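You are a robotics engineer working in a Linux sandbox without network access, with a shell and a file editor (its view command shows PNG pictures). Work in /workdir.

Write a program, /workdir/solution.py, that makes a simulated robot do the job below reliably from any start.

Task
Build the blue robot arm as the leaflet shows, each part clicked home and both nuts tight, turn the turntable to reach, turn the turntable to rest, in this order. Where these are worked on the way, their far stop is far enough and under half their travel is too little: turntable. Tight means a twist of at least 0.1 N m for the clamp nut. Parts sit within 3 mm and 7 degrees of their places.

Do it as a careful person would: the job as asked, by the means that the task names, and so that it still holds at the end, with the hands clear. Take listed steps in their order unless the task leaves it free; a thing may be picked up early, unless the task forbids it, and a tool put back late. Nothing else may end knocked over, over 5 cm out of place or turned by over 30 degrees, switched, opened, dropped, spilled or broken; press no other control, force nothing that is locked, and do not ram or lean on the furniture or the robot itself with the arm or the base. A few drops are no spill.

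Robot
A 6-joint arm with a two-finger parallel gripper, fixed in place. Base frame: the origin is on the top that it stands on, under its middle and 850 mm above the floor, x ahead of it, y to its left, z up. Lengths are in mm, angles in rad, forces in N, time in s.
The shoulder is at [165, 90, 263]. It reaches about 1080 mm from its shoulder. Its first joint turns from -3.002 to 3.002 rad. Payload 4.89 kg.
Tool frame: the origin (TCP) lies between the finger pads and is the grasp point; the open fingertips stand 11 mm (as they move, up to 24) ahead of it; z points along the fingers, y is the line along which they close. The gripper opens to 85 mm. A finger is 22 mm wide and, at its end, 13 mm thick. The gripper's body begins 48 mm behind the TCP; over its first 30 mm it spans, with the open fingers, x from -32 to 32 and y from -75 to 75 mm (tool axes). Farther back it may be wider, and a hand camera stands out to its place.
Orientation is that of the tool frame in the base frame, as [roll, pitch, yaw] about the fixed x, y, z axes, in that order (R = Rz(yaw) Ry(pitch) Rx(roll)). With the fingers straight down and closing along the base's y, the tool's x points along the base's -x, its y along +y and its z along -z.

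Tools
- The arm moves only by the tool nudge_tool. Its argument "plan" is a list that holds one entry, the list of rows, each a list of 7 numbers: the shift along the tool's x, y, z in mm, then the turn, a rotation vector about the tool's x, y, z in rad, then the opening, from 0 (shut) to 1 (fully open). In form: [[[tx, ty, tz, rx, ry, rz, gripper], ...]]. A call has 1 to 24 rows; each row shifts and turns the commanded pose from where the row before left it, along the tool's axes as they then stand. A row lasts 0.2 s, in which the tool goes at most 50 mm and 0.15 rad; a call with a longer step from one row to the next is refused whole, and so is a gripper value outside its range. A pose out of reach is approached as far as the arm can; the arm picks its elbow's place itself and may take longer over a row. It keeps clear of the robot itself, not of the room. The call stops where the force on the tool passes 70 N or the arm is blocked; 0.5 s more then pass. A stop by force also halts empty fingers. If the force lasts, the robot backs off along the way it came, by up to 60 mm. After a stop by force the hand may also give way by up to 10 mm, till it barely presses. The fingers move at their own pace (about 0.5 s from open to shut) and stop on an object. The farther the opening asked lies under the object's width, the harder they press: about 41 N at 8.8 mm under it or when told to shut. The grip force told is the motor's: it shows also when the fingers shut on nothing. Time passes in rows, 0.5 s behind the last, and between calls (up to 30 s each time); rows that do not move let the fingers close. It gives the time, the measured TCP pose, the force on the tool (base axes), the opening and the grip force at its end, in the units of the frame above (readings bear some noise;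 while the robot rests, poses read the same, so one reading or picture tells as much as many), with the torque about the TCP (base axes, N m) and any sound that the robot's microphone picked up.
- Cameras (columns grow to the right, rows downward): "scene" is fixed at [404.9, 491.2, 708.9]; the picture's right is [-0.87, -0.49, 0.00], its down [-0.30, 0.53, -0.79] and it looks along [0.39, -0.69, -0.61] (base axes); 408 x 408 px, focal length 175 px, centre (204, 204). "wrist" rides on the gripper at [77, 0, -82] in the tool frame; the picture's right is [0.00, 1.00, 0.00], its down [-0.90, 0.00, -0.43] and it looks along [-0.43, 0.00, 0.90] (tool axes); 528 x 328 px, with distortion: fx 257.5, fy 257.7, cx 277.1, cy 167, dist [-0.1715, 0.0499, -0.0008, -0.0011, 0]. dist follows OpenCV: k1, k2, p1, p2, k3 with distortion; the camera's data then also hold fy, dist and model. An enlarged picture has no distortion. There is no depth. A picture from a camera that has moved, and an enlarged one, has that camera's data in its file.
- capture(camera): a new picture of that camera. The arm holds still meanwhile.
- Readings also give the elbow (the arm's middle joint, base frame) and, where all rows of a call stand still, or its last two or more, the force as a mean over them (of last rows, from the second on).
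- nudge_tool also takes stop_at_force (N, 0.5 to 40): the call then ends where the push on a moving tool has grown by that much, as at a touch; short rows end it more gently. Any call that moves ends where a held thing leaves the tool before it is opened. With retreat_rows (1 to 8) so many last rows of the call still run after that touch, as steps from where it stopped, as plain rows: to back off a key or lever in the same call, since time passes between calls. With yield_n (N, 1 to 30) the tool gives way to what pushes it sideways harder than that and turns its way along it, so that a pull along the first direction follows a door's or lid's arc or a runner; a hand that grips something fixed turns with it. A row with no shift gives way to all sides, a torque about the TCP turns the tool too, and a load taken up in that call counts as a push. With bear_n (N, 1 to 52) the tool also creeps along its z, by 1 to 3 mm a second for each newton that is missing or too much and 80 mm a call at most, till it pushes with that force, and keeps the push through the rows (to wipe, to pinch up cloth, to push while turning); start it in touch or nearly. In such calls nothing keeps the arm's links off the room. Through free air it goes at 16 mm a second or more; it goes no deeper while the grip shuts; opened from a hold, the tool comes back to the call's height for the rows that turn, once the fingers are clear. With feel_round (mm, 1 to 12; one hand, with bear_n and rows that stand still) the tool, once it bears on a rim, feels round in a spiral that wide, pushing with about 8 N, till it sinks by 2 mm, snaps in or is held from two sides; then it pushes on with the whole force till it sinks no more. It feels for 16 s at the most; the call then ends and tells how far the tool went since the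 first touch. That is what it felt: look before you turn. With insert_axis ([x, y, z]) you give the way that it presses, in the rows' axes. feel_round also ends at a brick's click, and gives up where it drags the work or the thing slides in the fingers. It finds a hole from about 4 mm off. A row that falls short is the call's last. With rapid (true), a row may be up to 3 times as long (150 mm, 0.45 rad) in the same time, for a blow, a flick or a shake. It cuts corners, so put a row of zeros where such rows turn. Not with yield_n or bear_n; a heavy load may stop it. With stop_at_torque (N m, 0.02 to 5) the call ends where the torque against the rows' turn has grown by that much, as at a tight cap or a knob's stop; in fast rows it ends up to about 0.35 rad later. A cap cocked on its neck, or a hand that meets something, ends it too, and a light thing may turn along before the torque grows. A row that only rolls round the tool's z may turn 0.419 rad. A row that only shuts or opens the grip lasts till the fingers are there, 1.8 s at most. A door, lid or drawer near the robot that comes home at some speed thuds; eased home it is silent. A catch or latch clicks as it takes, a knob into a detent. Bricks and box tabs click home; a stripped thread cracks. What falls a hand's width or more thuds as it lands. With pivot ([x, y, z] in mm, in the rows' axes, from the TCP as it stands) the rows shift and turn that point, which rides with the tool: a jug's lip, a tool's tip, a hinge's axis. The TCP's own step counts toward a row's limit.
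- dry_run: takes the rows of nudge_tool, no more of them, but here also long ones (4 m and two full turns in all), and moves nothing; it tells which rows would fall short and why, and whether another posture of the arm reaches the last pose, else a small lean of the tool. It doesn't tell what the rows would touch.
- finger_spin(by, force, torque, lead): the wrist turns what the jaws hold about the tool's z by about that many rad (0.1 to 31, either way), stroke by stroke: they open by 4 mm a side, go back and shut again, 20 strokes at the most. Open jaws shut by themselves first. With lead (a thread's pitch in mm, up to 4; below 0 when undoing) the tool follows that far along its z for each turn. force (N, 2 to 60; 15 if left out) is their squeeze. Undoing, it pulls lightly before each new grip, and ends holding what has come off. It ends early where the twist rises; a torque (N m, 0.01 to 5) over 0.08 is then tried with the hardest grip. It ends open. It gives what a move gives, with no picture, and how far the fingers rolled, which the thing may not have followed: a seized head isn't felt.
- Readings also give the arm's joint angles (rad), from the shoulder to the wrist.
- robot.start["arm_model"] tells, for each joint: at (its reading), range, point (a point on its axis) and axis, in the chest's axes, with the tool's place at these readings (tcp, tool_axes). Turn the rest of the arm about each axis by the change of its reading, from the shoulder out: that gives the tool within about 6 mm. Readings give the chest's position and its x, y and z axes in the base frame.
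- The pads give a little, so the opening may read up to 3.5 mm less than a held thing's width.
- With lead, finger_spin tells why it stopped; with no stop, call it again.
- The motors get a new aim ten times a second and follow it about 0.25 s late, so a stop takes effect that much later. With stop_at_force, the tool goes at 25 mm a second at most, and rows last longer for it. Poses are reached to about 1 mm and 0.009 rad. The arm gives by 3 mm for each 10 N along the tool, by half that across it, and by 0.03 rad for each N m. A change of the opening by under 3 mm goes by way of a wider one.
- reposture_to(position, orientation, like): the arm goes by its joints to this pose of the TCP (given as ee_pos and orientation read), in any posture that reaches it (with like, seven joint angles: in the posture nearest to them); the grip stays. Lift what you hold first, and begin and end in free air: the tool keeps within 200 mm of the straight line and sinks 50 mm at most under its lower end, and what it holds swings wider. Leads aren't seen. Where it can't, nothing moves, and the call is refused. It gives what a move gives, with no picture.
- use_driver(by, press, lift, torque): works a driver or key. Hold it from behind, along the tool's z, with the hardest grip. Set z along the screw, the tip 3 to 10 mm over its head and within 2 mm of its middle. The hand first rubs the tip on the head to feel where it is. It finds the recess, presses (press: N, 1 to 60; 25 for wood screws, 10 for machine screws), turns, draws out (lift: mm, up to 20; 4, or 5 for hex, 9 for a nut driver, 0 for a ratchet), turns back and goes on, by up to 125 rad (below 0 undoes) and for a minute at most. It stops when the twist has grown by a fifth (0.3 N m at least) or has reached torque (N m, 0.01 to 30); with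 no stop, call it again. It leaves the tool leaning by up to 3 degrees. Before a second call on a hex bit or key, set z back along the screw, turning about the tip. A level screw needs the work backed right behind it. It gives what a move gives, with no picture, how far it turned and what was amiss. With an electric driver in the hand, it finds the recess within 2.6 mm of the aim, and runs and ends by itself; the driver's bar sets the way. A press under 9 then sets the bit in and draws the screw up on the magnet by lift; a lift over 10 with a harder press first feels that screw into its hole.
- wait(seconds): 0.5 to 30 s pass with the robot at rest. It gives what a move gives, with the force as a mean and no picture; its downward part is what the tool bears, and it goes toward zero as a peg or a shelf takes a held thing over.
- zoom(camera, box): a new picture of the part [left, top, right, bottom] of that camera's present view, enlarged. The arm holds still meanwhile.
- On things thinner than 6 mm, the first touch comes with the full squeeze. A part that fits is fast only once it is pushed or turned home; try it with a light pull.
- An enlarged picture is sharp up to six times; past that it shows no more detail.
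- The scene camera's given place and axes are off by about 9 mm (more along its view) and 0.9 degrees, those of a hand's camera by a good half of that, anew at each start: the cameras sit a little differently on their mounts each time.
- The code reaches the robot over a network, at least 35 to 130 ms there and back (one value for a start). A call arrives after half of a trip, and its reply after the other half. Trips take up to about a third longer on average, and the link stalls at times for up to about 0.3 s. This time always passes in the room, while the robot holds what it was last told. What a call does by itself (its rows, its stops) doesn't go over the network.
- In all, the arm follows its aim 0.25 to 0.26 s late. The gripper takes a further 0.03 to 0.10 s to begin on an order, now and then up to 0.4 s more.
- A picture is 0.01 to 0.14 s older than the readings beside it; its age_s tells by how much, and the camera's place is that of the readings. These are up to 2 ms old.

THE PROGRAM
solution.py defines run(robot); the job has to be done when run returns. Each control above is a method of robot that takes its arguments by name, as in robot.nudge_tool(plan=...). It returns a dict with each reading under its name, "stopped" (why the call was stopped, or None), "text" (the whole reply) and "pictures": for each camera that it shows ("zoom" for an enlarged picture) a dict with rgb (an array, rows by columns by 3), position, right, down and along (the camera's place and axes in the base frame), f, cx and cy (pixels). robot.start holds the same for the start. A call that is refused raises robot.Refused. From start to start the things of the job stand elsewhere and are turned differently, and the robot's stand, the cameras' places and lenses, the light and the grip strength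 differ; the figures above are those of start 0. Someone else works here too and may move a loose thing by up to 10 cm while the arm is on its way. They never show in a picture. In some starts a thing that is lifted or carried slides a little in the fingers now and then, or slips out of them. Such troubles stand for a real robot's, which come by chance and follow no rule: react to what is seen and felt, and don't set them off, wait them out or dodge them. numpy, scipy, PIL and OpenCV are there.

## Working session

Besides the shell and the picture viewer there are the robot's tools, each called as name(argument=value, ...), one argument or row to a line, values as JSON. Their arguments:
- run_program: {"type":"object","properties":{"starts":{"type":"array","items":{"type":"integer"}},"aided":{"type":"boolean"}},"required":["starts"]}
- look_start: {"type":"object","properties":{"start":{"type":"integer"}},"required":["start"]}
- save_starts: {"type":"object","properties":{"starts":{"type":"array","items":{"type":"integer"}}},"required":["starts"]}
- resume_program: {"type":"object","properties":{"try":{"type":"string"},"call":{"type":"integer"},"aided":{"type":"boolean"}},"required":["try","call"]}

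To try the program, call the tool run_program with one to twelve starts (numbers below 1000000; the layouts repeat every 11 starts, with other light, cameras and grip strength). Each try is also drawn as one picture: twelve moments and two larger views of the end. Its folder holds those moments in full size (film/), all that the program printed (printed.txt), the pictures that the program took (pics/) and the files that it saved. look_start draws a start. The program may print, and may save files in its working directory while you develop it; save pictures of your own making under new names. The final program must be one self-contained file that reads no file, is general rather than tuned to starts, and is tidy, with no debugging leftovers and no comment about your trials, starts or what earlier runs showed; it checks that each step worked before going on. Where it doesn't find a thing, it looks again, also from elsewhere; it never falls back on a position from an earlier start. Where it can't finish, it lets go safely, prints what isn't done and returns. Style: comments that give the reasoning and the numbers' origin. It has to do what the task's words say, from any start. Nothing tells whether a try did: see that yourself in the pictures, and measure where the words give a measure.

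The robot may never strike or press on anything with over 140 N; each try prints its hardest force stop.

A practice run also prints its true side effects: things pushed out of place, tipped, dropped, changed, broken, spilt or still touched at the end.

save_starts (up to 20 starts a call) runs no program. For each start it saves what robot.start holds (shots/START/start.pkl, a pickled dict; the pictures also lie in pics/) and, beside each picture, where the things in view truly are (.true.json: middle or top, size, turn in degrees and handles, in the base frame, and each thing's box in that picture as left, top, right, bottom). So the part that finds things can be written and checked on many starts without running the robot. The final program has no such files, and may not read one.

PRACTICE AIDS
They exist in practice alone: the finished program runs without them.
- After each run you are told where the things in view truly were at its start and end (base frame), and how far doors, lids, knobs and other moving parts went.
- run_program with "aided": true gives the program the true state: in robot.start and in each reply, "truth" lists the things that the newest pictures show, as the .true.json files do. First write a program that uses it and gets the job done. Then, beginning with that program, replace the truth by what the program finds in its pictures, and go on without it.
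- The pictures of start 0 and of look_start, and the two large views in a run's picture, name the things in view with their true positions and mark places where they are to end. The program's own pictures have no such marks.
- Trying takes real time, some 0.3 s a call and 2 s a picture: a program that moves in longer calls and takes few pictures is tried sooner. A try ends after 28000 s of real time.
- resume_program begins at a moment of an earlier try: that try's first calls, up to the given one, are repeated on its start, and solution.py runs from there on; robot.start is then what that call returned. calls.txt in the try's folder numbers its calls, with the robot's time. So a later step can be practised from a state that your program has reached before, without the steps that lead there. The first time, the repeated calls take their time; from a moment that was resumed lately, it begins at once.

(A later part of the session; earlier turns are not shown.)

```bash
cd /workdir && cat src/h_job.py
```

```text
# ---------------------------------------------------------------- the job

REACH = np.radians(120)       # the turntable's mark and far stop; REST is its other stop, at 0
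PITCH = 0.8                   # of the M5 studs
NUT_TORQUE = 0.2              # N m: twice what counts as tight


class Job:
    def __init__(self, robot):
        self.arm, self.bench = Robot(robot), Bench()
        self.held = self.H = self.grip = None     # the part in the hand, its pose in the tool's frame, and the grasp's number
        self.reached = self.rested = False

    # ------------------------------------------------------------ moving

    def check_hold(self):
        part = self.held
        if part and (self.arm.width < part.grasps.width[self.grip] - 5 or "left the tool" in (self.arm.stopped or "")):
            part.T, self.held = self.bench.laid(part, (self.arm.T @ self.H)[:3, :3], self.arm.T[:3, 3]), None
            raise Setback("it slipped out of the fingers")

    def travel(self, goal):
        """Goes to a tool pose by a free way."""
        arm = self.arm
        if self.held:
            corners = apply(self.H, self.held.solid.corners)
            boxes = np.vstack([swept(round(arm.width)), [[corners.min(0), corners.max(0)]]])
        else:
            boxes = swept(round(min(arm.width, arm.aim)), round(abs(arm.width - arm.aim)))
        stops = Space(self.bench, [self.held], arm.T[:3, 3]).route(arm.T, goal, boxes)
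        if stops is None:
            raise Setback("no free way was found")
        for stop in stops:
            arrived = arm.move(stop)
            self.check_hold()
            if not arrived:
                raise Setback(f"the arm stopped on its way: {arm.stopped}")

    def visit(self, target, distance, rolls=(0,), acrosses=(0,), **wishes):
        """Brings the camera before a point; tells whether there is a free place for it."""
        T = Space(self.bench).stance(target, distance, rolls, acrosses, **wishes)
        if T is not None:
            self.arm.aim = FULL
            self.travel(T)
        return T is not None

    # ------------------------------------------------------------ looking

    def close_looks(self, target, size, distance=210):
        """Two views of a point along sight lines that lie well apart."""
        views, sight = [], None
        for _ in range(2):
            if any(self.visit(target, far, (0, 1.5, -1.5), (0, 0.45, -0.45), unlike=sight) for far in (distance, 1.5 * distance)):
                views.append(self.arm.look(target, size))
                sight = target - views[-1].camera[:3, 3]
        if not views:
            raise Setback("the camera cannot be brought there")
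        return views

    def find_base(self):
        """Finds the base by its blue turntable, from high over the bench ahead, then to either side."""
        arm, stand = self.arm, Solid(SHAPES["base"] + SHAPES["turntable"])
        arm.move(within_reach(raised(arm.T, max(0, 400 - arm.T[2, 3]))))
        for bearing in (0, -0.5, 0.5, -1, 1):
            outward = level(bearing)
            arm.move(tool_pose(FIRST_AXIS + 520 * outward + 250 * Z, 0.45 * outward - Z, 0))
            sketch = Sketch(arm.look(FIRST_AXIS + 720 * outward - 263 * Z, 2000, balance=True), 2.5)
            spots = [sketch.rays_end(seed, DECK) for seed in sketch.blobs("blue", 6000)]
            best = None, FAIR
            for spot in [spot for spot in spots if np.linalg.norm(spot - FIRST_AXIS) < 1200][:4]:
                view = arm.look(spot, 260, balance=True)
                sketch = Sketch(view, 1.5)
                guesses = [sketch.match(stand, planar(pose(sketch.rays_end(seed, DECK), turn * Z)))
                           for seed in sketch.blobs("blue", 7000) for turn in np.arange(0, 2 * np.pi, 0.06)]
                if guesses:
                    T = max(guesses, key=lambda guess: guess[0])[1]
                    best = max(best, fit(stand, T, [view], (6, 3, 1.5), loose=(9, 9, 6, 0.015, 0.015, 0.1)), key=lambda entry: entry[1])
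            if best[0] is not None:
                self.bench.set_stand(best[0], best[0])
                if self.calibrate(stand):
                    return
        raise Stuck("the base was not found")

    def calibrate(self, stand):
        """The camera sits up to a centimetre off its told place. Views of the base that differ in distance, in roll
        and in where it lies in the picture tell that from the base's own place."""
        target, views = self.bench.base[:3, 3] + 60 * Z, []
        for distance, roll, across in ((400, 0, 0), (270, 0, 0.55), (180, 0, 0), (270, 1.6, -0.5), (220, -1.6, 0), (270, -1.6, 0.5)):
            if self.visit(target, distance, (roll,), (across,)):
                views.append(self.arm.look(target, 140))
        if len(views) < 4:
            return False
        T, support = calibrate(stand, self.bench.base, views)
        self.bench.set_stand(T, T)
        return support > FAIR

    def bring_base_near(self):
        """The nuts are spun with the hand upright, which the arm can do to 915 mm from its first axis. A base that
        stands too far off for that is slid nearer by its servo cradle (48 mm wide), though less than 5 cm."""
        arm, bench = self.arm, self.bench
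        first = bench.base[:3, 3]
        inward = (FIRST_AXIS - first) * (1, 1, 0)
        way = min(44, np.linalg.norm(inward) - 845)
        if way < 20:
            return
        grips = [within_reach(bench.turntable @ pose((0, -3, 70.7 + fingertip(48)), axes(-Z, side * Y))) for side in SIDES]
        grip = min(grips, key=lambda T: abs(roll_of(T) + 0.5))
        arm.aim = 48 + ROOM
        self.travel(within_reach(raised(grip, 35)))
        if arm.move(grip, step=5, stop_at_force=6) or gap(arm.T, grip)[0] < 2:
            arm.open(0)
            start, goal = arm.T, shifted(arm.T, way * unit(inward))
            for _ in range(3):        # the arm gives by some mm under the 12 N that it takes
                if gap(arm.T, goal)[0] < 2 or not arm.move(goal, step=3, stop_at_force=30):
                    break
            moved = (arm.T[:3, 3] - start[:3, 3]) * (1, 1, 0)
            bench.set_stand(shifted(bench.base, moved), shifted(bench.turntable, moved))
        self.let_go(48 + ROOM)
        if bench.track(self.close_looks(bench.base[:3, 3] + 40 * Z, 200, 280), True, (12, 6, 3, 1.5)) < FAIR:
            raise Stuck("the base was not seen again after sliding it nearer")

    def find_board(self):
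        """The parts lie on and round a plywood board before the base."""
        bench, views = self.bench, []
        for x in (-180, -420, 120):
            if self.visit(apply(bench.base, (x, -200, 0)), 620):
                views.append(self.arm.look(apply(bench.base, (x, -200, 0)), 2000))
                score, T = bench.spot_board(views)
                if score > 0.6:
                    bench.board = T
                    return
        raise Stuck("the parts board was not found")

    def tiles(self, rings):
        """Views 230 x 370 mm large that overlap along the board: first of the board itself, then of what is round it."""
        bench, views = self.bench, []
        spots = [[(x, 0, 0) for x in range(-340, 341, 170)] + [(x, 0, 0.4) for x in range(255, -256, -170)],
                 [(x, y, 0) for y in (-190, 190) for x in range(-425, 426, 170)] + [(510, 0, 0), (-510, 0, 0)]]
        for x, y, across in itertools.chain(*spots[:rings]):
            target = apply(bench.board, (x, y, 0))
            if self.visit(target, 400, acrosses=(across,)):
                views.append(self.arm.look(target, 230))
        return views

    def survey(self, views):
        """Brings what is known of the loose parts up to date with these views."""
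        bench = self.bench
        for part in bench.loose():
            if part.T is not None and any(view.inside(view.project(part.middle)[0], 25) for view in views):
                T, support = bench.measure(part, part.T, views, (4, 2, 1.5))
                part.T = T if support > FAIR else None
        bench.search([part for part in bench.loose() if part.T is None], views)

    def locate(self, part):
        """Measures a part from close by. If it isn't where it was, it is sought round there, then farther and farther."""
        bench, last = self.bench, None if part.T is None else part.middle
        for rings in (None, 0, 1, 2, 2):
            if rings is not None:
                part.T = None
                if rings or last is not None:
                    self.survey(self.tiles(rings) if rings else self.close_looks(last * (1, 1, 0), 270, 330))
            if part.T is None:
                continue
            seemed = part.middle
            views = self.close_looks(seemed, part.size)
            part.T, support = bench.examine(part, views)
            if support < SURE:
                T = part.T
                if bench.search([part], views)[part] > 1.1 * support:
                    T, support = bench.examine(part, views)
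                part.T = T
            if support > 0.8 * SURE:
                return views if np.linalg.norm(part.middle - seemed) < 12 else self.locate(part)
            if rings is not None:
                part.not_at.append(seemed)
        part.T = None
        raise Stuck(f"the {part.name} was not found")

    def regard(self, view):
        """Sees whether the held part has slid or swung between the pads, and if so, where it is now."""
        arm, part = self.arm, self.held
        pads = arm.T @ pose(Z * (fingertip(arm.width) - 4))
        T, blockers = arm.T @ self.H, []
        _, kept = fit(part.solid, T, [view], (1.5, 1), blockers, (0.25, 0.25, 0.25, 0.004, 0.004, 0.004), pads)
        slips = [(0, 0)] if kept > SURE else itertools.product((0, 4, 9), (0, -0.2, 0.2, -0.45, 0.45))
        down = -Z + pads[2, 1] * pads[:3, 1]
        P, support = max((fit(part.solid, shifted(about(pads[:3, 3], turn * pads[:3, 1]) @ T, far * down), [view], (4, 2, 1),
                              blockers, (3, 0.3, 3, 0.01, 0.15, 0.01), pads) for far, turn in slips), key=lambda entry: entry[1])
        if support > 1.15 * kept and support > FAIR:
            self.H = inv(arm.T) @ P
        return max(support, kept)

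    def inspect(self):
        """Looks over all that has been built; what has come off counts as loose again. Tells whether all sits."""
        bench, fine = self.bench, True
        for carriers, low in ((("base", "turntable", "clamp bar"), True), (None, False)):
            parts = [part for part in bench.parts if part.seated and (part.carrier in carriers if low else part.T[2, 3] > 90
                                                                      and not part.threaded)]
            if not parts:
                continue
            corners = np.vstack([apply(part.T, part.solid.corners) for part in parts])
            views = self.close_looks((corners.min(0) + corners.max(0)) / 2, 0.7 * np.linalg.norm(np.ptp(corners, axis=0)) + 30, 300)
            bench.track(views, low, (10, 5, 2.5, 1.2))
            for part in parts:
                carrier = part.carrier in ("base", "turntable") or bench.named(part.carrier).seated
                if not (carrier and bench.sits(part, views)):
                    part.seated = fine = False
        return fine

    # ------------------------------------------------------------ handling

    def take(self, part, step, views):
        """Grips a part as planned, after a last look from right before it."""
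        arm, bench, grasps = self.arm, self.bench, part.grasps
        G, width = grasps.G[step.g], grasps.width[step.g]
        arm.aim = min(FULL, width + step.room)
        self.travel(drawn_back(step.T @ G, APPROACH))
        view = arm.look(part.middle, part.size)
        blockers = bench.things(but=[part])
        T, support = fit(part.solid, part.T, [view], (4, 2, 1.5), blockers, (4, 4, 0.05, 0.004, 0.004, 0.1))
        if support < 0.6 * FAIR or gap(T, part.T, part.solid.centre)[0] > 3 or (gap(T, part.T)[1] > 0.08 and not part.threaded):
            raise Setback("it no longer lies where it did")
        T, _ = fit(part.solid, part.T, views + [view], (1.5, 1), blockers, (1, 1, 0.05, 0.004, 0.004, 1e-3 if part.threaded else 0.03))
        part.T = T @ inv(part.T) @ step.T
        goal = part.T @ G
        arm.settle(drawn_back(goal, 20), within=(0.6, 0.008))
        if arm.move(goal, step=4, stop_at_force=6) and gap(arm.T, goal)[0] > 0.7:
            arm.move(goal, stop_at_force=6)
        if gap(arm.T, goal)[0] > 2.5:
            arm.move(drawn_back(goal, APPROACH), step=10)
            raise Setback("the fingers met something on their way to it")
        arm.open(0)
        if not -4.5 < arm.width - width < 3:
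            shut = arm.width
            self.let_go(width + step.room)
            raise Setback(f"the fingers shut to {shut:.0f} mm on it, not to {width:.0f}")
        # The pads centre and align the part; only its place between them is left as it was.
        off = inv(arm.T) @ goal
        self.held, self.grip, self.H = part, step.g, pose(off[:3, 3] * (1, 0, 1), rotvec(off) * Y) @ inv(G)
        if step.twist:
            self.let_go(width + ROOM)
        else:
            arm.move(raised(arm.T, 35), step=10)
            self.check_hold()

    def let_go(self, opening):
        arm = self.arm
        if self.held:
            self.held.T, self.held = arm.T @ self.H, None
        arm.open(min(FULL, opening))
        arm.move(within_reach(drawn_back(arm.T, APPROACH)), step=8)

    def park(self, planner):
        """Puts the held part down on the board."""
        arm, part = self.arm, self.held
        for _ in range(3):
            H, T = self.H, planner.parking(self.grip, self.H)
            if T is None:
                raise Setback("there is no room to put it down")
            self.travel(raised(T @ inv(H), 20))
            self.regard(arm.look(apply(arm.T @ H, part.solid.centre), part.size))
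            if np.all(np.less(gap(H, self.H, part.solid.centre), (2, 0.05))):
                break
        self.lower(20 + 4)

    def lower(self, by):
        """Lowers the held part till it touches, by this much at most, and lets it go."""
        arm, width = self.arm, self.held.grasps.width[self.grip]
        arm.move(raised(arm.T, -by), step=2.5, stop_at_force=3)
        self.let_go(width + ROOM)

    def insert(self, planner):
        """Brings the held part over its seat, lines it up by one picture of both, and puts it home."""
        arm, bench, part = self.arm, self.bench, self.held
        way_round, width = inv(planner.seat) @ planner.at_seat(self.grip)[0], part.grasps.width[self.grip]

        def goal(height):
            return raised(bench.seat_of(part) @ way_round @ inv(self.H), height)

        for _ in range(4):
            self.travel(goal(part.depth + HOVER))
            aim = goal(0)
            view = arm.look(bench.seat_of(part)[:3, 3] + (part.depth + 10) * Z, max(110, part.size + 20))
            self.regard(view)
            support = bench.track([view], "only" if part.carrier == "base" else False, blockers=[(part.solid, arm.T @ self.H)])
            if support < FAIR:
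                bench.track([view], "only" if part.carrier == "base" else False, (12, 6, 3, 1.5), [(part.solid, arm.T @ self.H)])
            if np.any(np.greater(gap(aim, goal(0)), (3, 0.06))):
                if Space(bench, [part], goal(0)[:3, 3]).grip_cost(goal(0), width, TIGHT, part.depth + 3) == np.inf:
                    raise Setback("it has slid in the fingers so that they would be in the way")
                continue
            arm.settle(goal(part.depth + 3), self.H[:3, 3], (0.35, 0.006))
            self.check_hold()
            if self.screw_on() if part.threaded else self.press_home():
                self.let_go(width + TIGHT)
                part.T, part.seated = bench.seat_of(part), True
                if not bench.sits(part, [arm.look(part.middle, part.size)]) and not self.inspect():
                    raise Setback("it is not seen in its seat")
                return
            arm.move(raised(arm.T, part.depth + 6 - self.height()), step=3, stop_at_force=12)
            self.check_hold()
        raise Setback("it did not go into its seat")

    def height(self):
        """Of the held part over its seat."""
        return (self.arm.T @ self.H)[2, 3] - self.bench.seat_of(self.held)[2, 3]

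    def bear(self, force, **options):
        """Pushes straight down with this force."""
        self.arm.send([self.arm.T] * 3, bear_n=force, insert_axis=[float(v) for v in -self.arm.T[2, :3]], **options)
        self.check_hold()

    def press_home(self):
        """Lowers the held part to a touch, then feels it in and pushes till it clicks. Tells whether it is home."""
        arm, part = self.arm, self.held
        overhang = np.linalg.norm((self.bench.seat_of(part) - self.bench.turntable)[:2, 3]) > 60 and part.carrier != "base"
        arm.has_heard("snap")
        touched = not arm.move(raised(arm.T, -self.height() - 4), step=1.5 if overhang else 2.5, stop_at_force=4)
        self.check_hold()
        # Out on the forearm, more than 12 N could tip the base, which weighs little more than that.
        for force in (6, 9, 12) if overhang else (10, 15, 22):
            if arm.has_heard("snap") or (not part.clicks and touched and self.height() < 1.5):
                return True
            if not touched or self.height() < -5:
                return False
            self.bear(force, feel_round=2)
        return arm.has_heard("snap") or (not part.clicks and self.height() < 1.5)

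    def screw_on(self):
        """Sets the held nut on its stud and spins it down, clockwise from above, till it is tight."""
        arm = self.arm
        # The thread takes it 4.4 mm over the bar; on the stud's end it would stand 6.2 mm over it.
        touched = not arm.move(raised(arm.T, 1.5 - self.height()), step=1.5, stop_at_force=3)
        self.check_hold()
        if not touched:
            return False
        if self.height() > 5.6:
            self.bear(5, feel_round=2)
        part, width = self.held, self.held.grasps.width[self.grip]
        part.T, self.held = arm.T @ self.H, None      # from here on the fingers keep letting go of it
        for _ in range(6):                            # it takes 6 turns, and a call makes 2
            text = arm.call("finger_spin", by=31, force=15, torque=NUT_TORQUE, lead=PITCH)["text"]
            if "rose to the torque" in text:
                return True
        self.let_go(width + ROOM)
        raise Setback("it did not come tight")

    # ------------------------------------------------------------ building

    def plan(self, part, straight=True):
        """A planner and its first step for a part; the step is None if there is no way."""
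        planner = Planner(self.bench, part)
        steps = (planner.first_step(straight, twist) for twist in (0, 0.35, -0.35, 0.7, -0.7))
        return planner, next(filter(None, steps), None)

    def handle(self, part, straight=True):
        """Takes a part one step on: into its seat, if that is allowed and can be done in one go."""
        views = self.locate(part)
        planner, step = self.plan(part, straight)
        if step is None:
            return self.make_room(part)
        try:
            self.take(part, step, views)
            if self.held and step.straight:
                self.insert(planner)
            elif self.held:
                self.park(planner)
        except Setback as setback:
            if "no longer lies" not in str(setback):
                part.grasps.spurn(step.g)
            raise

    def make_room(self, part):
        """Moves the nearest loose part that can be moved away from one that cannot be taken."""
        def distance(other):
            return other.solid.distance(apply(inv(other.T) @ part.T, part.solid.skin[::9])).min()

        for other in sorted((other for other in self.bench.loose() if other is not part and other.T is not None), key=distance):
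            if distance(other) < 40 and self.plan(other, False)[1]:
                return self.handle(other, False)
        raise Setback("no grip on it was found")

    def next_part(self):
        """The part to handle next and whether it is to go into its seat. Before the forearm reaches out over the
        bench, the parts that would then be hard to get at are moved."""
        part, *later = self.bench.loose()
        if part.name == "forearm":
            for other in later:
                if other.T is not None and not other.cleared:
                    other.cleared = True
                    step = Planner(self.bench, other, self.bench.to_come(other), later[:later.index(other)] + [part]).first_step()
                    if (step is None or step.cost > AGAIN + 4) and apply(inv(self.bench.base), other.middle)[0] < 40:
                        return other, False
        return part, True

    def recover(self):
        """After a setback: gets the hand empty and free, and what is known up to date."""
        arm, part = self.arm, self.held
        if part:
            try:
                self.park(Planner(self.bench, part))
            except Setback:
                self.put_aside()
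        elif arm.aim < arm.width:
            arm.open(min(FULL, arm.width + TIGHT))
        if arm.has_heard("pop"):
            self.inspect()

    def put_aside(self):
        """Sets the held part down as it hangs, on the emptiest spot of the board."""
        if self.held:
            arm, part = self.arm, self.held
            spot = Space(self.bench, [part]).spots(part)[0]
            self.travel(within_reach(pose(spot + 150 * Z, arm.T[:3, :3])))
            self.lower(apply(arm.T @ self.H, part.solid.corners)[:, 2].min() - BOARD[2] + 3)

    def build(self):
        tries = collections.Counter()
        while self.bench.loose() or not self.inspect():
            part, straight = self.next_part()
            tries[part] += 1
            if tries[part] > 14:
                raise Stuck(f"the {part.name} could not be put in")
            try:
                self.handle(part, straight)
                if self.arm.has_heard("pop"):
                    self.inspect()
            except Setback as setback:
                print(f"{part.name}: {setback}")
                with contextlib.suppress(Setback):
                    self.recover()

    # ------------------------------------------------------------ the turntable

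    def astride(self, turned, lean, side):
        """The tool pose with the fingers on either side of the forearm's beam, 12 mm down, at this turntable angle."""
        bench = self.bench
        beam = bench.base @ pose(turn=turned * Z) @ inv(bench.turntable) @ bench.named("forearm").T
        z = unit(np.tan(lean) * unit((bench.base[:3, 3] - FIRST_AXIS) * (1, 1, 0)) - Z)
        return pose(apply(beam, (-56, 0, 10)) - z * fingertip(22), axes(z, side * beam[:3, 0]))

    def turn_to(self, goal):
        """Leads the built arm round to one of its stops between loose fingers, which put no twist on its joints."""
        arm, bench = self.arm, self.bench
        start, way = bench.turned, 1 if goal else -1
        for lean, side in itertools.product(np.arange(0, 0.6, 0.1), SIDES):
            poses = [self.astride(turned, lean, side) for turned in np.linspace(-0.25, REACH + 0.25, 14)]
            if (all(links(T) is not None and links(drawn_back(T, APPROACH)) is not None for T in poses)
                    and abs(np.diff([roll_of(T) for T in poses])).max() < 1):
                break
        else:
            raise Stuck("the forearm cannot be reached all the way round")
        arm.aim = 22
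        self.travel(drawn_back(self.astride(start, lean, side), APPROACH))
        if arm.move(self.astride(start, lean, side), step=3, stop_at_force=4):
            # The beam lags the fingers by about 0.07 rad. The last stretch goes at 3 mm a second, so as to touch gently.
            near = goal - way * 0.08
            if way * (near - start) > 0:
                arm.follow([self.astride(a, lean, side) for a in np.linspace(start, near, 2 + int(abs(near - start) / 0.04))], stop_at_force=7)
            else:
                near = start
            if not arm.stopped:
                arm.follow([self.astride(a, lean, side) for a in np.arange(near, goal + way * 0.2, way * 0.007)], stop_at_force=4)
            arm.move(self.astride(goal, lean, side), step=2)
            bench.set_stand(bench.base, bench.base @ pose(turn=goal * Z))
        arm.move(drawn_back(arm.T, APPROACH), step=8)
        views = self.close_looks(apply(bench.turntable, (-60, 0, 120)), 300, 380)
        bench.track(views, True, (12, 6, 3, 1.5))
        return abs(bench.turned - goal) < 0.03

    def do(self):
        self.find_base()
        self.bring_base_near()
        self.find_board()
        views = self.tiles(1)
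        self.bench.fit_board(views)
        self.survey(views)
        del views
        self.build()
        self.reached = any(self.turn_to(REACH) for _ in range(3))
        self.rested = any(self.turn_to(0) for _ in range(3))

    def finish(self):
        """Leaves the hand empty, open and clear of the work, and tells what is not done."""
        with contextlib.suppress(Setback):
            self.put_aside()
        if self.bench.base is not None and not self.held:
            with contextlib.suppress(Setback):
                self.visit(apply(self.bench.base, (-220, -220, 0)), 420)
        undone = ([f"the {part.name} is not in" for part in self.bench.loose()]
                  + ["the turntable was not turned to REACH"] * (not self.reached)
                  + ["the turntable was not turned back to REST"] * (not self.rested))
        print("Not done: " + "; ".join(undone) + "." if undone else "The arm is built, and was turned to REACH and back to REST.")


def run(robot):
    job = Job(robot)
    try:
        job.do()
    except (Stuck, Setback, robot.Refused) as trouble:
        print(f"Giving up: {trouble}.")
    job.finish()
```

```bash
cd /workdir && cat src/g_plan.py
```

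```text
# ---------------------------------------------------------------- planning
# Choices are made by cost: 1 is a slight drawback, such as a hand that leans by 45 degrees; infinity can't be done.

ROOM, TIGHT = 12.0, 7.0       # how much wider than a part the fingers open; the lesser where things are close
APPROACH = 30.0               # the hand comes to a grip, and leaves it, along its own axis over this far
HOVER = 12.0                  # a part is brought this far over the mouth of its seat
AGAIN = 5.0                   # the cost of putting a part down to take it anew
LINK = 62.0                   # the radius of the wrist's housings, with some to spare


@functools.lru_cache(None)
def swept(width, room=0.0, travel=0.0):
    """The boxes that the hand fills while it opens by room and draws back by travel."""
    shut, opened = hand_boxes(width), hand_boxes(min(FULL, width + room))
    boxes = np.stack([np.minimum(shut[:, 0], opened[:, 0]) - travel * Z, np.maximum(shut[:, 1], opened[:, 1])], 1)
    boxes[4:] += [[-2], [2]]      # only the fingers' ends are known exactly
    return boxes


def box_corners(boxes):
    return boxes[:, list(itertools.product((0, 1), repeat=3)), (0, 1, 2)].reshape(-1, 3)


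def nearest(points, boxes):
    """The least distance from points to boxes, up to 20 mm."""
    points = points[np.all((points > boxes[:, 0].min(0) - 20) & (points < boxes[:, 1].max(0) + 20), axis=1)].astype(np.float32)
    low, high = boxes.astype(np.float32).transpose(1, 2, 0)[..., None]
    outside = np.maximum(np.maximum(low - points.T[:, None], points.T[:, None] - high), 0)
    return np.sqrt(np.square(outside).sum(0).min(initial=400))


def crowding(clearance):
    """The cost of passing this near to something: poses are reached to about 1 mm, and things are seen to 0.5."""
    return np.inf if clearance < 1.5 else 0.15 * max(0.0, 5 - clearance) ** 2


def over_ground(height):
    """The clearance that a height counts as: the ground is known well, and a light touch on it does no harm."""
    return height + 2.3 if height > 1.2 else 0.0


def cheapest(bounds, extra):
    """The index for which bounds[index] + extra(*index) is least, and that sum; extra is dear and never below 0."""
    best, least = None, np.inf
    for flat in np.argsort(bounds, axis=None):
        index = np.unravel_index(flat, bounds.shape)
        if bounds[index] >= least:
            break
        total = bounds[index] + extra(*index)
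        if total < least:
            best, least = index, total
    return best, least


def within_reach(T):
    """This tool pose, leaned out or in no more than the arm needs to reach it."""
    sideways = cross(unit((T[:3, 3] - FIRST_AXIS) * (1, 1, 0)), Z)
    for lean in sorted(np.arange(-0.8, 0.81, 0.1), key=abs):
        leaned = tool_pose(T[:3, 3], apply(pose(turn=lean * sideways), T[:3, 2]), np.clip(roll_of(T), 0.001 - ROLL, ROLL - 0.001))
        if links(leaned) is not None:
            return leaned
    return T


class Space:
    """The free room over the bench, with these parts left out and more (solid, pose) pairs put in.

    Things are taken as points on their skins: all of them within 100 mm of near, a few of them elsewhere.
    """

    def __init__(self, bench, but=(), near=None, more=()):
        self.bench, self.things = bench, bench.things(but) + list(more)
        points = np.vstack([apply(T, solid.skin) for solid, T in self.things])
        points = points[points[:, 2] > bench.ground(points) + 0.5]
        self.points = self.few = points[np.unique(np.floor(points / 6) @ (1, 1e3, 1e6), return_index=True)[1]]
        if near is not None:
            self.points = np.vstack([self.few, points[np.linalg.norm(points - near, axis=1) < 100]])
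        self.tall = self.few[self.few[:, 2] > 45]

    def off_furniture(self, points, radius=0.0):
        """The leaflet leans on its stand right behind the base, before a cabinet: all stays in front of both."""
        _, y, z = apply(inv(self.bench.base), points).T
        return np.all((y + 1.2 * radius < np.minimum(75 + 0.7 * z, 260)) | (z - radius > 450))

    def arm_fits(self, T):
        points = links(T)
        if points is None:
            return False
        points = np.vstack([points, (points[1:] + points[:-1]) / 2])
        return (points[:, 2].min() > LINK + 15 and self.off_furniture(points, LINK)
                and np.square(self.tall[:, None] - points).sum(2).min(initial=np.inf) > LINK ** 2)

    def clearance(self, T, boxes):
        """How far the hand stays from everything at this tool pose (0 where the arm can't be so)."""
        corners = apply(T, box_corners(boxes))
        over = over_ground((corners[:, 2] - self.bench.ground(corners, spare=2)).min())
        if over == 0 or not self.off_furniture(corners) or not self.arm_fits(T):
            return 0.0
        return min(over, nearest(apply(inv(T), self.points), boxes))

    def grip_cost(self, T, width, room, lift):
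        """The cost of being at this grip with the fingers open, and of rising from it by lift with them shut."""
        if links(T) is None or links(drawn_back(T, APPROACH)) is None or links(raised(T, lift)) is None:
            return np.inf
        cost = crowding(self.clearance(T, swept(width, room, APPROACH)))
        for height in (0.3 * lift, lift):
            if cost < np.inf and self.clearance(raised(T, height), swept(width)) < 2:
                return np.inf
        return cost + 0.03 * roll_of(T) ** 2

    def spots(self, part):
        """Points on the parts board to put a part down at: the emptiest first, and those in easy reach."""
        spots = apply(self.bench.board, [(x, y, BOARD[2]) for x in range(-200, 201, 20) for y in range(-60, 61, 20)])
        free = np.array([np.linalg.norm((self.few - spot)[:, :2], axis=1).min() for spot in spots])
        far = np.linalg.norm((spots - FIRST_AXIS)[:, :2], axis=1)
        inside = (BOARD[:2] - abs(apply(inv(self.bench.board), spots)[:, :2])).min(1)
        return spots[np.argsort((np.maximum(0, part.solid.reach + 45 - free) / 20) ** 2 + ((far - 630) / 200) ** 2
                                + (np.maximum(0, part.solid.reach + 25 - inside) / 20) ** 2)]

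    def route(self, start, goal, boxes, margin=15):
        """Poses to go by from start to goal: up, across at a safe height and down; None if no way is found."""
        ends = [(T[:3, 3], 0.7 * self.clearance(T, boxes)) for T in (start, goal)]

        def clear(*stops):
            for A, B in zip(stops, stops[1:]):
                for T in between(A, B, 25, 0.15):
                    # The margin is kept from everything, but for near the ends, which may be closer themselves.
                    wanted = min([margin] + [own + 0.01 * margin * np.linalg.norm(T[:3, 3] - end) for end, own in ends])
                    if self.clearance(T, boxes) < wanted or links(T) is None:
                        return False
            return True

        def exits(T, height):
            """Ways from an end up to this height: straight, or first out from under whatever is over it."""
            front, inward = -self.bench.base[:3, 1], unit((FIRST_AXIS - T[:3, 3]) * (1, 1, 0))
            for away in (np.zeros(3), -80 * T[:3, 2], 100 * front + 30 * Z, 200 * front + 30 * Z, 100 * inward + 30 * Z,
                         30 * Z - 100 * inward):
                out = within_reach(shifted(T, away))
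                top = within_reach(raised(out, max(0, height - out[2, 3])))
                if clear(T, out, top):
                    yield [out, top]

        hang = max(T[2, 3] - apply(T, box_corners(boxes))[:, 2].min() for T in (start, goal))
        low = 90 + hang       # over all loose things, also over those that someone has moved
        if (min(start[2, 3], goal[2, 3]) > low or gap(start, goal)[0] < 40) and clear(start, goal):
            return [goal]
        detour = apply(self.bench.base, (-200, -260, 0))
        for height in sorted({low, max(low, start[2, 3], goal[2, 3]), max(low, 200), 290 + hang}):
            for up, down in itertools.product(*(itertools.islice(exits(T, height), 3) for T in (start, goal))):
                A, B = up[-1], down[-1]
                middle = within_reach(tool_pose(detour + height * Z, A[:3, 2] + B[:3, 2] - Z, (roll_of(A) + roll_of(B)) / 2))
                for via in ([], [middle]):
                    if clear(A, *via, B):
                        stops = [start] + up + via + down[::-1] + [goal]
                        return [Q for P, Q in zip(stops, stops[1:]) if max(gap(P, Q)) > 0.01]
        return self.route(start, goal, boxes, 7) if margin > 7 else None

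    def stance(self, target, distance, rolls, acrosses, unlike=None, aside=0.3):
        """A free tool pose from which the camera sees target, at this distance and one of these rolls and angles
        across the picture. Where there is a choice it looks from 30 degrees off plumb, and unlike another sight line."""
        leans = [np.zeros(3)] + [np.tan(lean) * level(k * np.pi / 4) for lean in (0.15, 0.3, 0.45, 0.6, 0.8) for k in range(8)]
        poses, costs = [], []
        for lean, roll in itertools.product(leans, rolls):
            R = tool_pose(target, -Z - lean, roll)[:3, :3]
            for across in acrosses:
                ray = R @ unit([-np.tan(aside), np.tan(across), 1])
                poses.append(pose(target - distance * ray - R @ CAMERA[:3, 3], R))
                costs.append(4 * lean @ lean + 0.2 * abs(roll) + (len(acrosses) > 1) * ((angle(ray, -Z) - 0.55) / 0.25) ** 2
                             + (0 if unlike is None else (max(0, 0.9 - angle(ray, unlike)) / 0.2) ** 2))
        blockers = [(solid, T) for solid, T in self.things if apply(T, solid.corners)[:, 2].max() > target[2] + 60]
        spots = target + 20 * np.array([Z, X + Z, Y + Z, Z - X, Z - Y])

        def hindrance(k):
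            if self.clearance(poses[k], swept(FULL)) < 18:
                return np.inf
            return 2.0 * hidden(spots, apply(poses[k], CAMERA[:3, 3]), blockers).sum()

        best, _ = cheapest(np.array(costs), hindrance)
        return None if best is None else poses[best[0]]


class Grasps:
    """The ways to hold a part: tool poses in its frame, with their widths and what speaks against them."""

    def __init__(self, part):
        self.part, rows = part, []
        for *spans, axis, turn in (grip + (0.0,) * (5 - len(grip)) for grip in part.grips):
            R, spans = pose(turn=turn * Z)[:3, :3], np.array(spans, float)
            lines = [[spans[k].mean()] if k == axis else np.arange(spans[k, 0] + 0.25, spans[k, 1], 0.5) for k in range(3)]
            face = np.array(list(itertools.product(*lines))) @ R.T
            close, width = R[:, axis], round(np.ptp(spans[axis]), 1)
            for slope in np.arange(24) * np.pi / 12:
                ahead = R @ (np.cos(slope) * np.roll(X, axis + 1) + np.sin(slope) * np.roll(X, axis + 2))
                rows += self.across_face(face, close, ahead, width)
        self.G, self.width, self.hold, self.push = (np.array(column) for column in zip(*rows))
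        self.own_cost = functools.lru_cache(None)(self.own_cost)

    def across_face(self, face, close, ahead, width):
        """The grasps on a face (given as points half a mm apart) with the fingers pointing along ahead."""
        side, centre, rows = cross(close, ahead), face.mean(0), []
        turns = [axes(ahead, sign * side) for sign in SIDES]
        deep, wide = (face - centre) @ ahead, (face - centre) @ side
        weight = (self.part.weight_at - centre) @ np.column_stack([ahead, side])
        count = max(1, int((wide.max() + 3) / 5))
        for offset in 5.0 * np.arange(-count, count + 1):
            d, w = deep[abs(wide - offset) < 11], wide[abs(wide - offset) < 11]
            for depth in (4.5, 6, 8, 11, 14):
                tip = d.min() + depth
                sure = 0.25 * np.count_nonzero((abs(w - offset) < 9.5) & (d < tip - 1.5))       # mm2, if it is 1.5 mm off
                if sure < 10 or tip > d.max() + 3.5:
                    continue
                touch = np.array([d[d < tip], w[d < tip]])
                middle = touch.mean(1)
                spread = np.sqrt(touch.var(1).sum())          # friction resists a twist in proportion to this
                hold = ((2.5 / spread) ** 2 + 40 / sure + np.square((weight - middle) / 12 / spread).sum()
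                        + ((middle[1] - offset) / 12) ** 2 + (depth / 30) ** 2)
                lever = np.hypot(*(centre + middle[0] * ahead + middle[1] * side)[:2])      # it goes home along its own z axis
                push = (lever / 2.5 / spread) ** 2
                if self.part.threaded and (ahead[2] > -0.999 or offset):
                    push = np.inf                             # the wrist has to spin it about that axis
                rows += [(pose(centre + side * offset + ahead * (tip - fingertip(width)), R), width, hold, push) for R in turns]
        return rows

    def own_cost(self, g):
        """The cost of the part's other features being in the hand's way."""
        points = apply(inv(self.G[g]), self.part.solid.skin)
        boxes, beside = swept(self.width[g], ROOM, APPROACH), abs(points[:, 1]) > self.width[g] / 2 + 0.7
        return crowding(min(nearest(points[beside], boxes[:4]), nearest(points[::3], boxes[4:])))

    def slant(self, R, steepest):
        """For each of the part's symmetries and each grasp: the cost of the hand's lean if the part is turned so."""
        ups = np.array([R[2, :3] @ S[:3, :3] for S in self.part.symmetries])
        lean = np.arccos(np.clip(-ups @ self.G[:, :3, 2].T, -1, 1))
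        return np.where(lean < steepest, (lean / 0.8) ** 2, np.inf)

    def on_flat(self, R):
        """For each grasp: the cost of using it on the part lying so on an empty, level surface."""
        costs = self.slant(R, 1.15)
        for cost, S in zip(costs, self.part.symmetries):
            up = R[2] @ S[:3, :3]
            heights = up @ self.G[:, :3] - (0, 0, 0, (self.part.solid.corners @ up).min())
            for width in set(self.width):
                over = (heights[self.width == width, :3] @ box_corners(swept(width, ROOM)).T).min(1) + heights[self.width == width, 3]
                cost[self.width == width] += [crowding(over_ground(height)) for height in over]
        return costs.min(0)

    def spurn(self, g):
        """Makes a grasp that has failed, and those like it, dearer."""
        self.hold = self.hold + 1.5 * ((self.width == self.width[g]) & (self.G[:, :3, 2] @ self.G[g, :3, 2] > 0.95))


# The grasp's number, the part's pose that it goes with, how much wider the fingers open, whether it leads straight
# to the seat, how far askew it comes, and the cost of the whole way to the seat.
Step = collections.namedtuple("Step", "g T room straight twist cost")


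class Planner:
    """Finds how to get a part to its seat: in one go, or by putting it down in between, turned or within better reach."""

    def __init__(self, bench, part, more=(), gone=()):
        self.bench, self.part, self.grasps = bench, part, part.grasps
        self.seat = bench.seat_of(part)
        self.here, self.there = (Space(bench, [part, *gone], apply(T, part.solid.centre), more) for T in (part.T, self.seat))
        self.seat_slant = self.grasps.slant(self.seat, 1.65)
        self.seat_bound = self.seat_slant.min(0) + self.grasps.push
        self.at_seat = functools.lru_cache(None)(self.at_seat)

    def at_seat(self, g):
        """The seat's pose (of those that look alike) that suits this grasp, and the cost beyond seat_bound."""
        G, width, seats = self.grasps.G[g], self.grasps.width[g], [self.seat @ S for S in self.part.symmetries]
        best, cost = cheapest(self.seat_slant[:, g] - self.seat_slant[:, g].min(),
                              lambda s: self.there.grip_cost(seats[s] @ G, width, TIGHT, self.part.depth + HOVER))
        return (None if best is None else seats[best[0]]), cost

    def at_rest(self, space, T, g):
        """How wide the fingers open for this grasp on the part lying at T, and the cost."""
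        G, width = self.grasps.G[g], self.grasps.width[g]
        cost = space.grip_cost(T @ G, width, ROOM, 35)
        tight = 0.7 + space.grip_cost(T @ G, width, TIGHT, 35) if cost > 0.7 else np.inf
        return (ROOM, cost) if cost <= tight else (TIGHT, tight)

    def onward(self):
        """For each resting attitude: the cost of each grasp there, and the cost and first grasp of the best way on."""
        grasps = self.grasps
        flat = np.array([grasps.on_flat(R) + (0.2 / steady) ** 2 for R, steady in zip(self.part.rests, self.part.steadiness)])
        ways = [cheapest(cost + grasps.hold + self.seat_bound,
                         lambda g: np.inf if grasps.own_cost(g) == np.inf else grasps.own_cost(g) + self.at_seat(g)[1])
                for cost in flat]
        for _ in range(2):
            later = flat + AGAIN + np.array([[cost] for _, cost in ways])
            ways = [min(way, cheapest(cost + grasps.hold + later.min(0), grasps.own_cost), key=lambda way: way[1])
                    for way, cost in zip(ways, flat)]
        return flat, np.array([cost for _, cost in ways]), [index and index[0] for index, _ in ways]

    def first_step(self, straight=True, twist=0.0):
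        """The best way to begin, or None; unless straight is allowed it is one that puts the part down again.

        With a twist the fingers come that much askew, so that they turn the part where it lies as they shut.
        """
        grasps = self.grasps
        bounds = grasps.slant(self.part.T, 1.15) + grasps.hold

        @functools.lru_cache(None)
        def taking(s, g):
            if grasps.own_cost(g) == np.inf:
                return None, None, np.inf
            T = self.part.T @ self.part.symmetries[s]
            T, room, cost = self.twisting(T, g, twist) if twist else (T, *self.at_rest(self.here, T, g))
            return T, room, cost + grasps.own_cost(g)

        best, cost = None, np.inf
        if straight:
            best, cost = cheapest(bounds + self.seat_bound, lambda s, g: taking(s, g)[2] if taking(s, g)[2] == np.inf
                                  else taking(s, g)[2] + self.at_seat(g)[1])
        if cost > AGAIN + 2:
            flat, onward, _ = self.onward
            other, longer = cheapest(bounds + (flat + AGAIN + onward[:, None]).min(0), lambda s, g: taking(s, g)[2])
            if longer < cost:
                best, cost, straight = other, longer, False
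        return best and Step(best[1], *taking(*best)[:2], straight, twist, cost)

    def twisting(self, T, g, twist):
        """For a grasp that comes askew: the pose into which it turns the part, how wide it opens, and the cost."""
        G, width, skin = self.grasps.G[g], self.grasps.width[g], self.part.solid.skin[::3]
        turned = about(apply(T @ G, Z * (fingertip(width) - 4)), twist * Z) @ T
        room = round(ROOM + 24 * np.tan(abs(twist)) + width * (1 / np.cos(twist) - 1))
        cost = self.here.grip_cost(turned @ G, width, room, 10) if width + room < FULL else np.inf
        if cost < np.inf:
            points = apply(turned, skin)
            if (nearest(apply(inv(turned @ G) @ T, skin), swept(width + room, 0, APPROACH)) < 2
                    or np.any(points[:, 2] < self.bench.ground(points) - 1.5) or self.bench.taken(points, self.part)):
                cost = np.inf
        return turned, room, cost

    def parking(self, g, H):
        """A pose on the parts board at which to put down the part, held by grasp g at H in the tool's frame,
        so that it can be taken on from there, even once the whole arm is built. None if there is none."""
        bench, part, grasps = self.bench, self.part, self.grasps
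        flat, onward, following = self.onward
        space = Space(bench, [part], more=bench.to_come(part))
        spots = space.spots(part)[:40]
        turns = [pose(turn=Z * k * np.pi / 6) for k in range(12)]
        for rest in np.argsort(flat[:, g] + onward):
            if flat[rest, g] + onward[rest] == np.inf:
                break
            R, G = pose(turn=part.rests[rest]), grasps.G[following[rest]]
            leaving, taking = (min(part.symmetries, key=lambda S: (R @ S @ tool)[2, 2] + abs((R @ S @ tool)[2, 1]))
                               for tool in (inv(H), G))

            def laid(i, k):
                return bench.laid(part, (turns[k] @ R @ leaving)[:3, :3], spots[i])

            def trouble(i, k):
                T = laid(i, k)
                corners = apply(T, part.solid.corners)
                if (np.any(abs(apply(inv(bench.board), corners)[:, :2]) > np.subtract(BOARD[:2], 6))
                        or nearest(apply(inv(T), space.few), np.array([[part.solid.low, part.solid.high]])) < 14):
                    return np.inf
                cost = space.grip_cost(T @ inv(H), grasps.width[g], ROOM, 35)
                return cost if cost == np.inf else cost + self.at_rest(space, T @ inv(leaving) @ taking, following[rest])[1]

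            best, _ = cheapest(np.add.outer(0.3 * np.arange(len(spots)), np.zeros(len(turns))), trouble)
            if best:
                return laid(*best)
        return None
```

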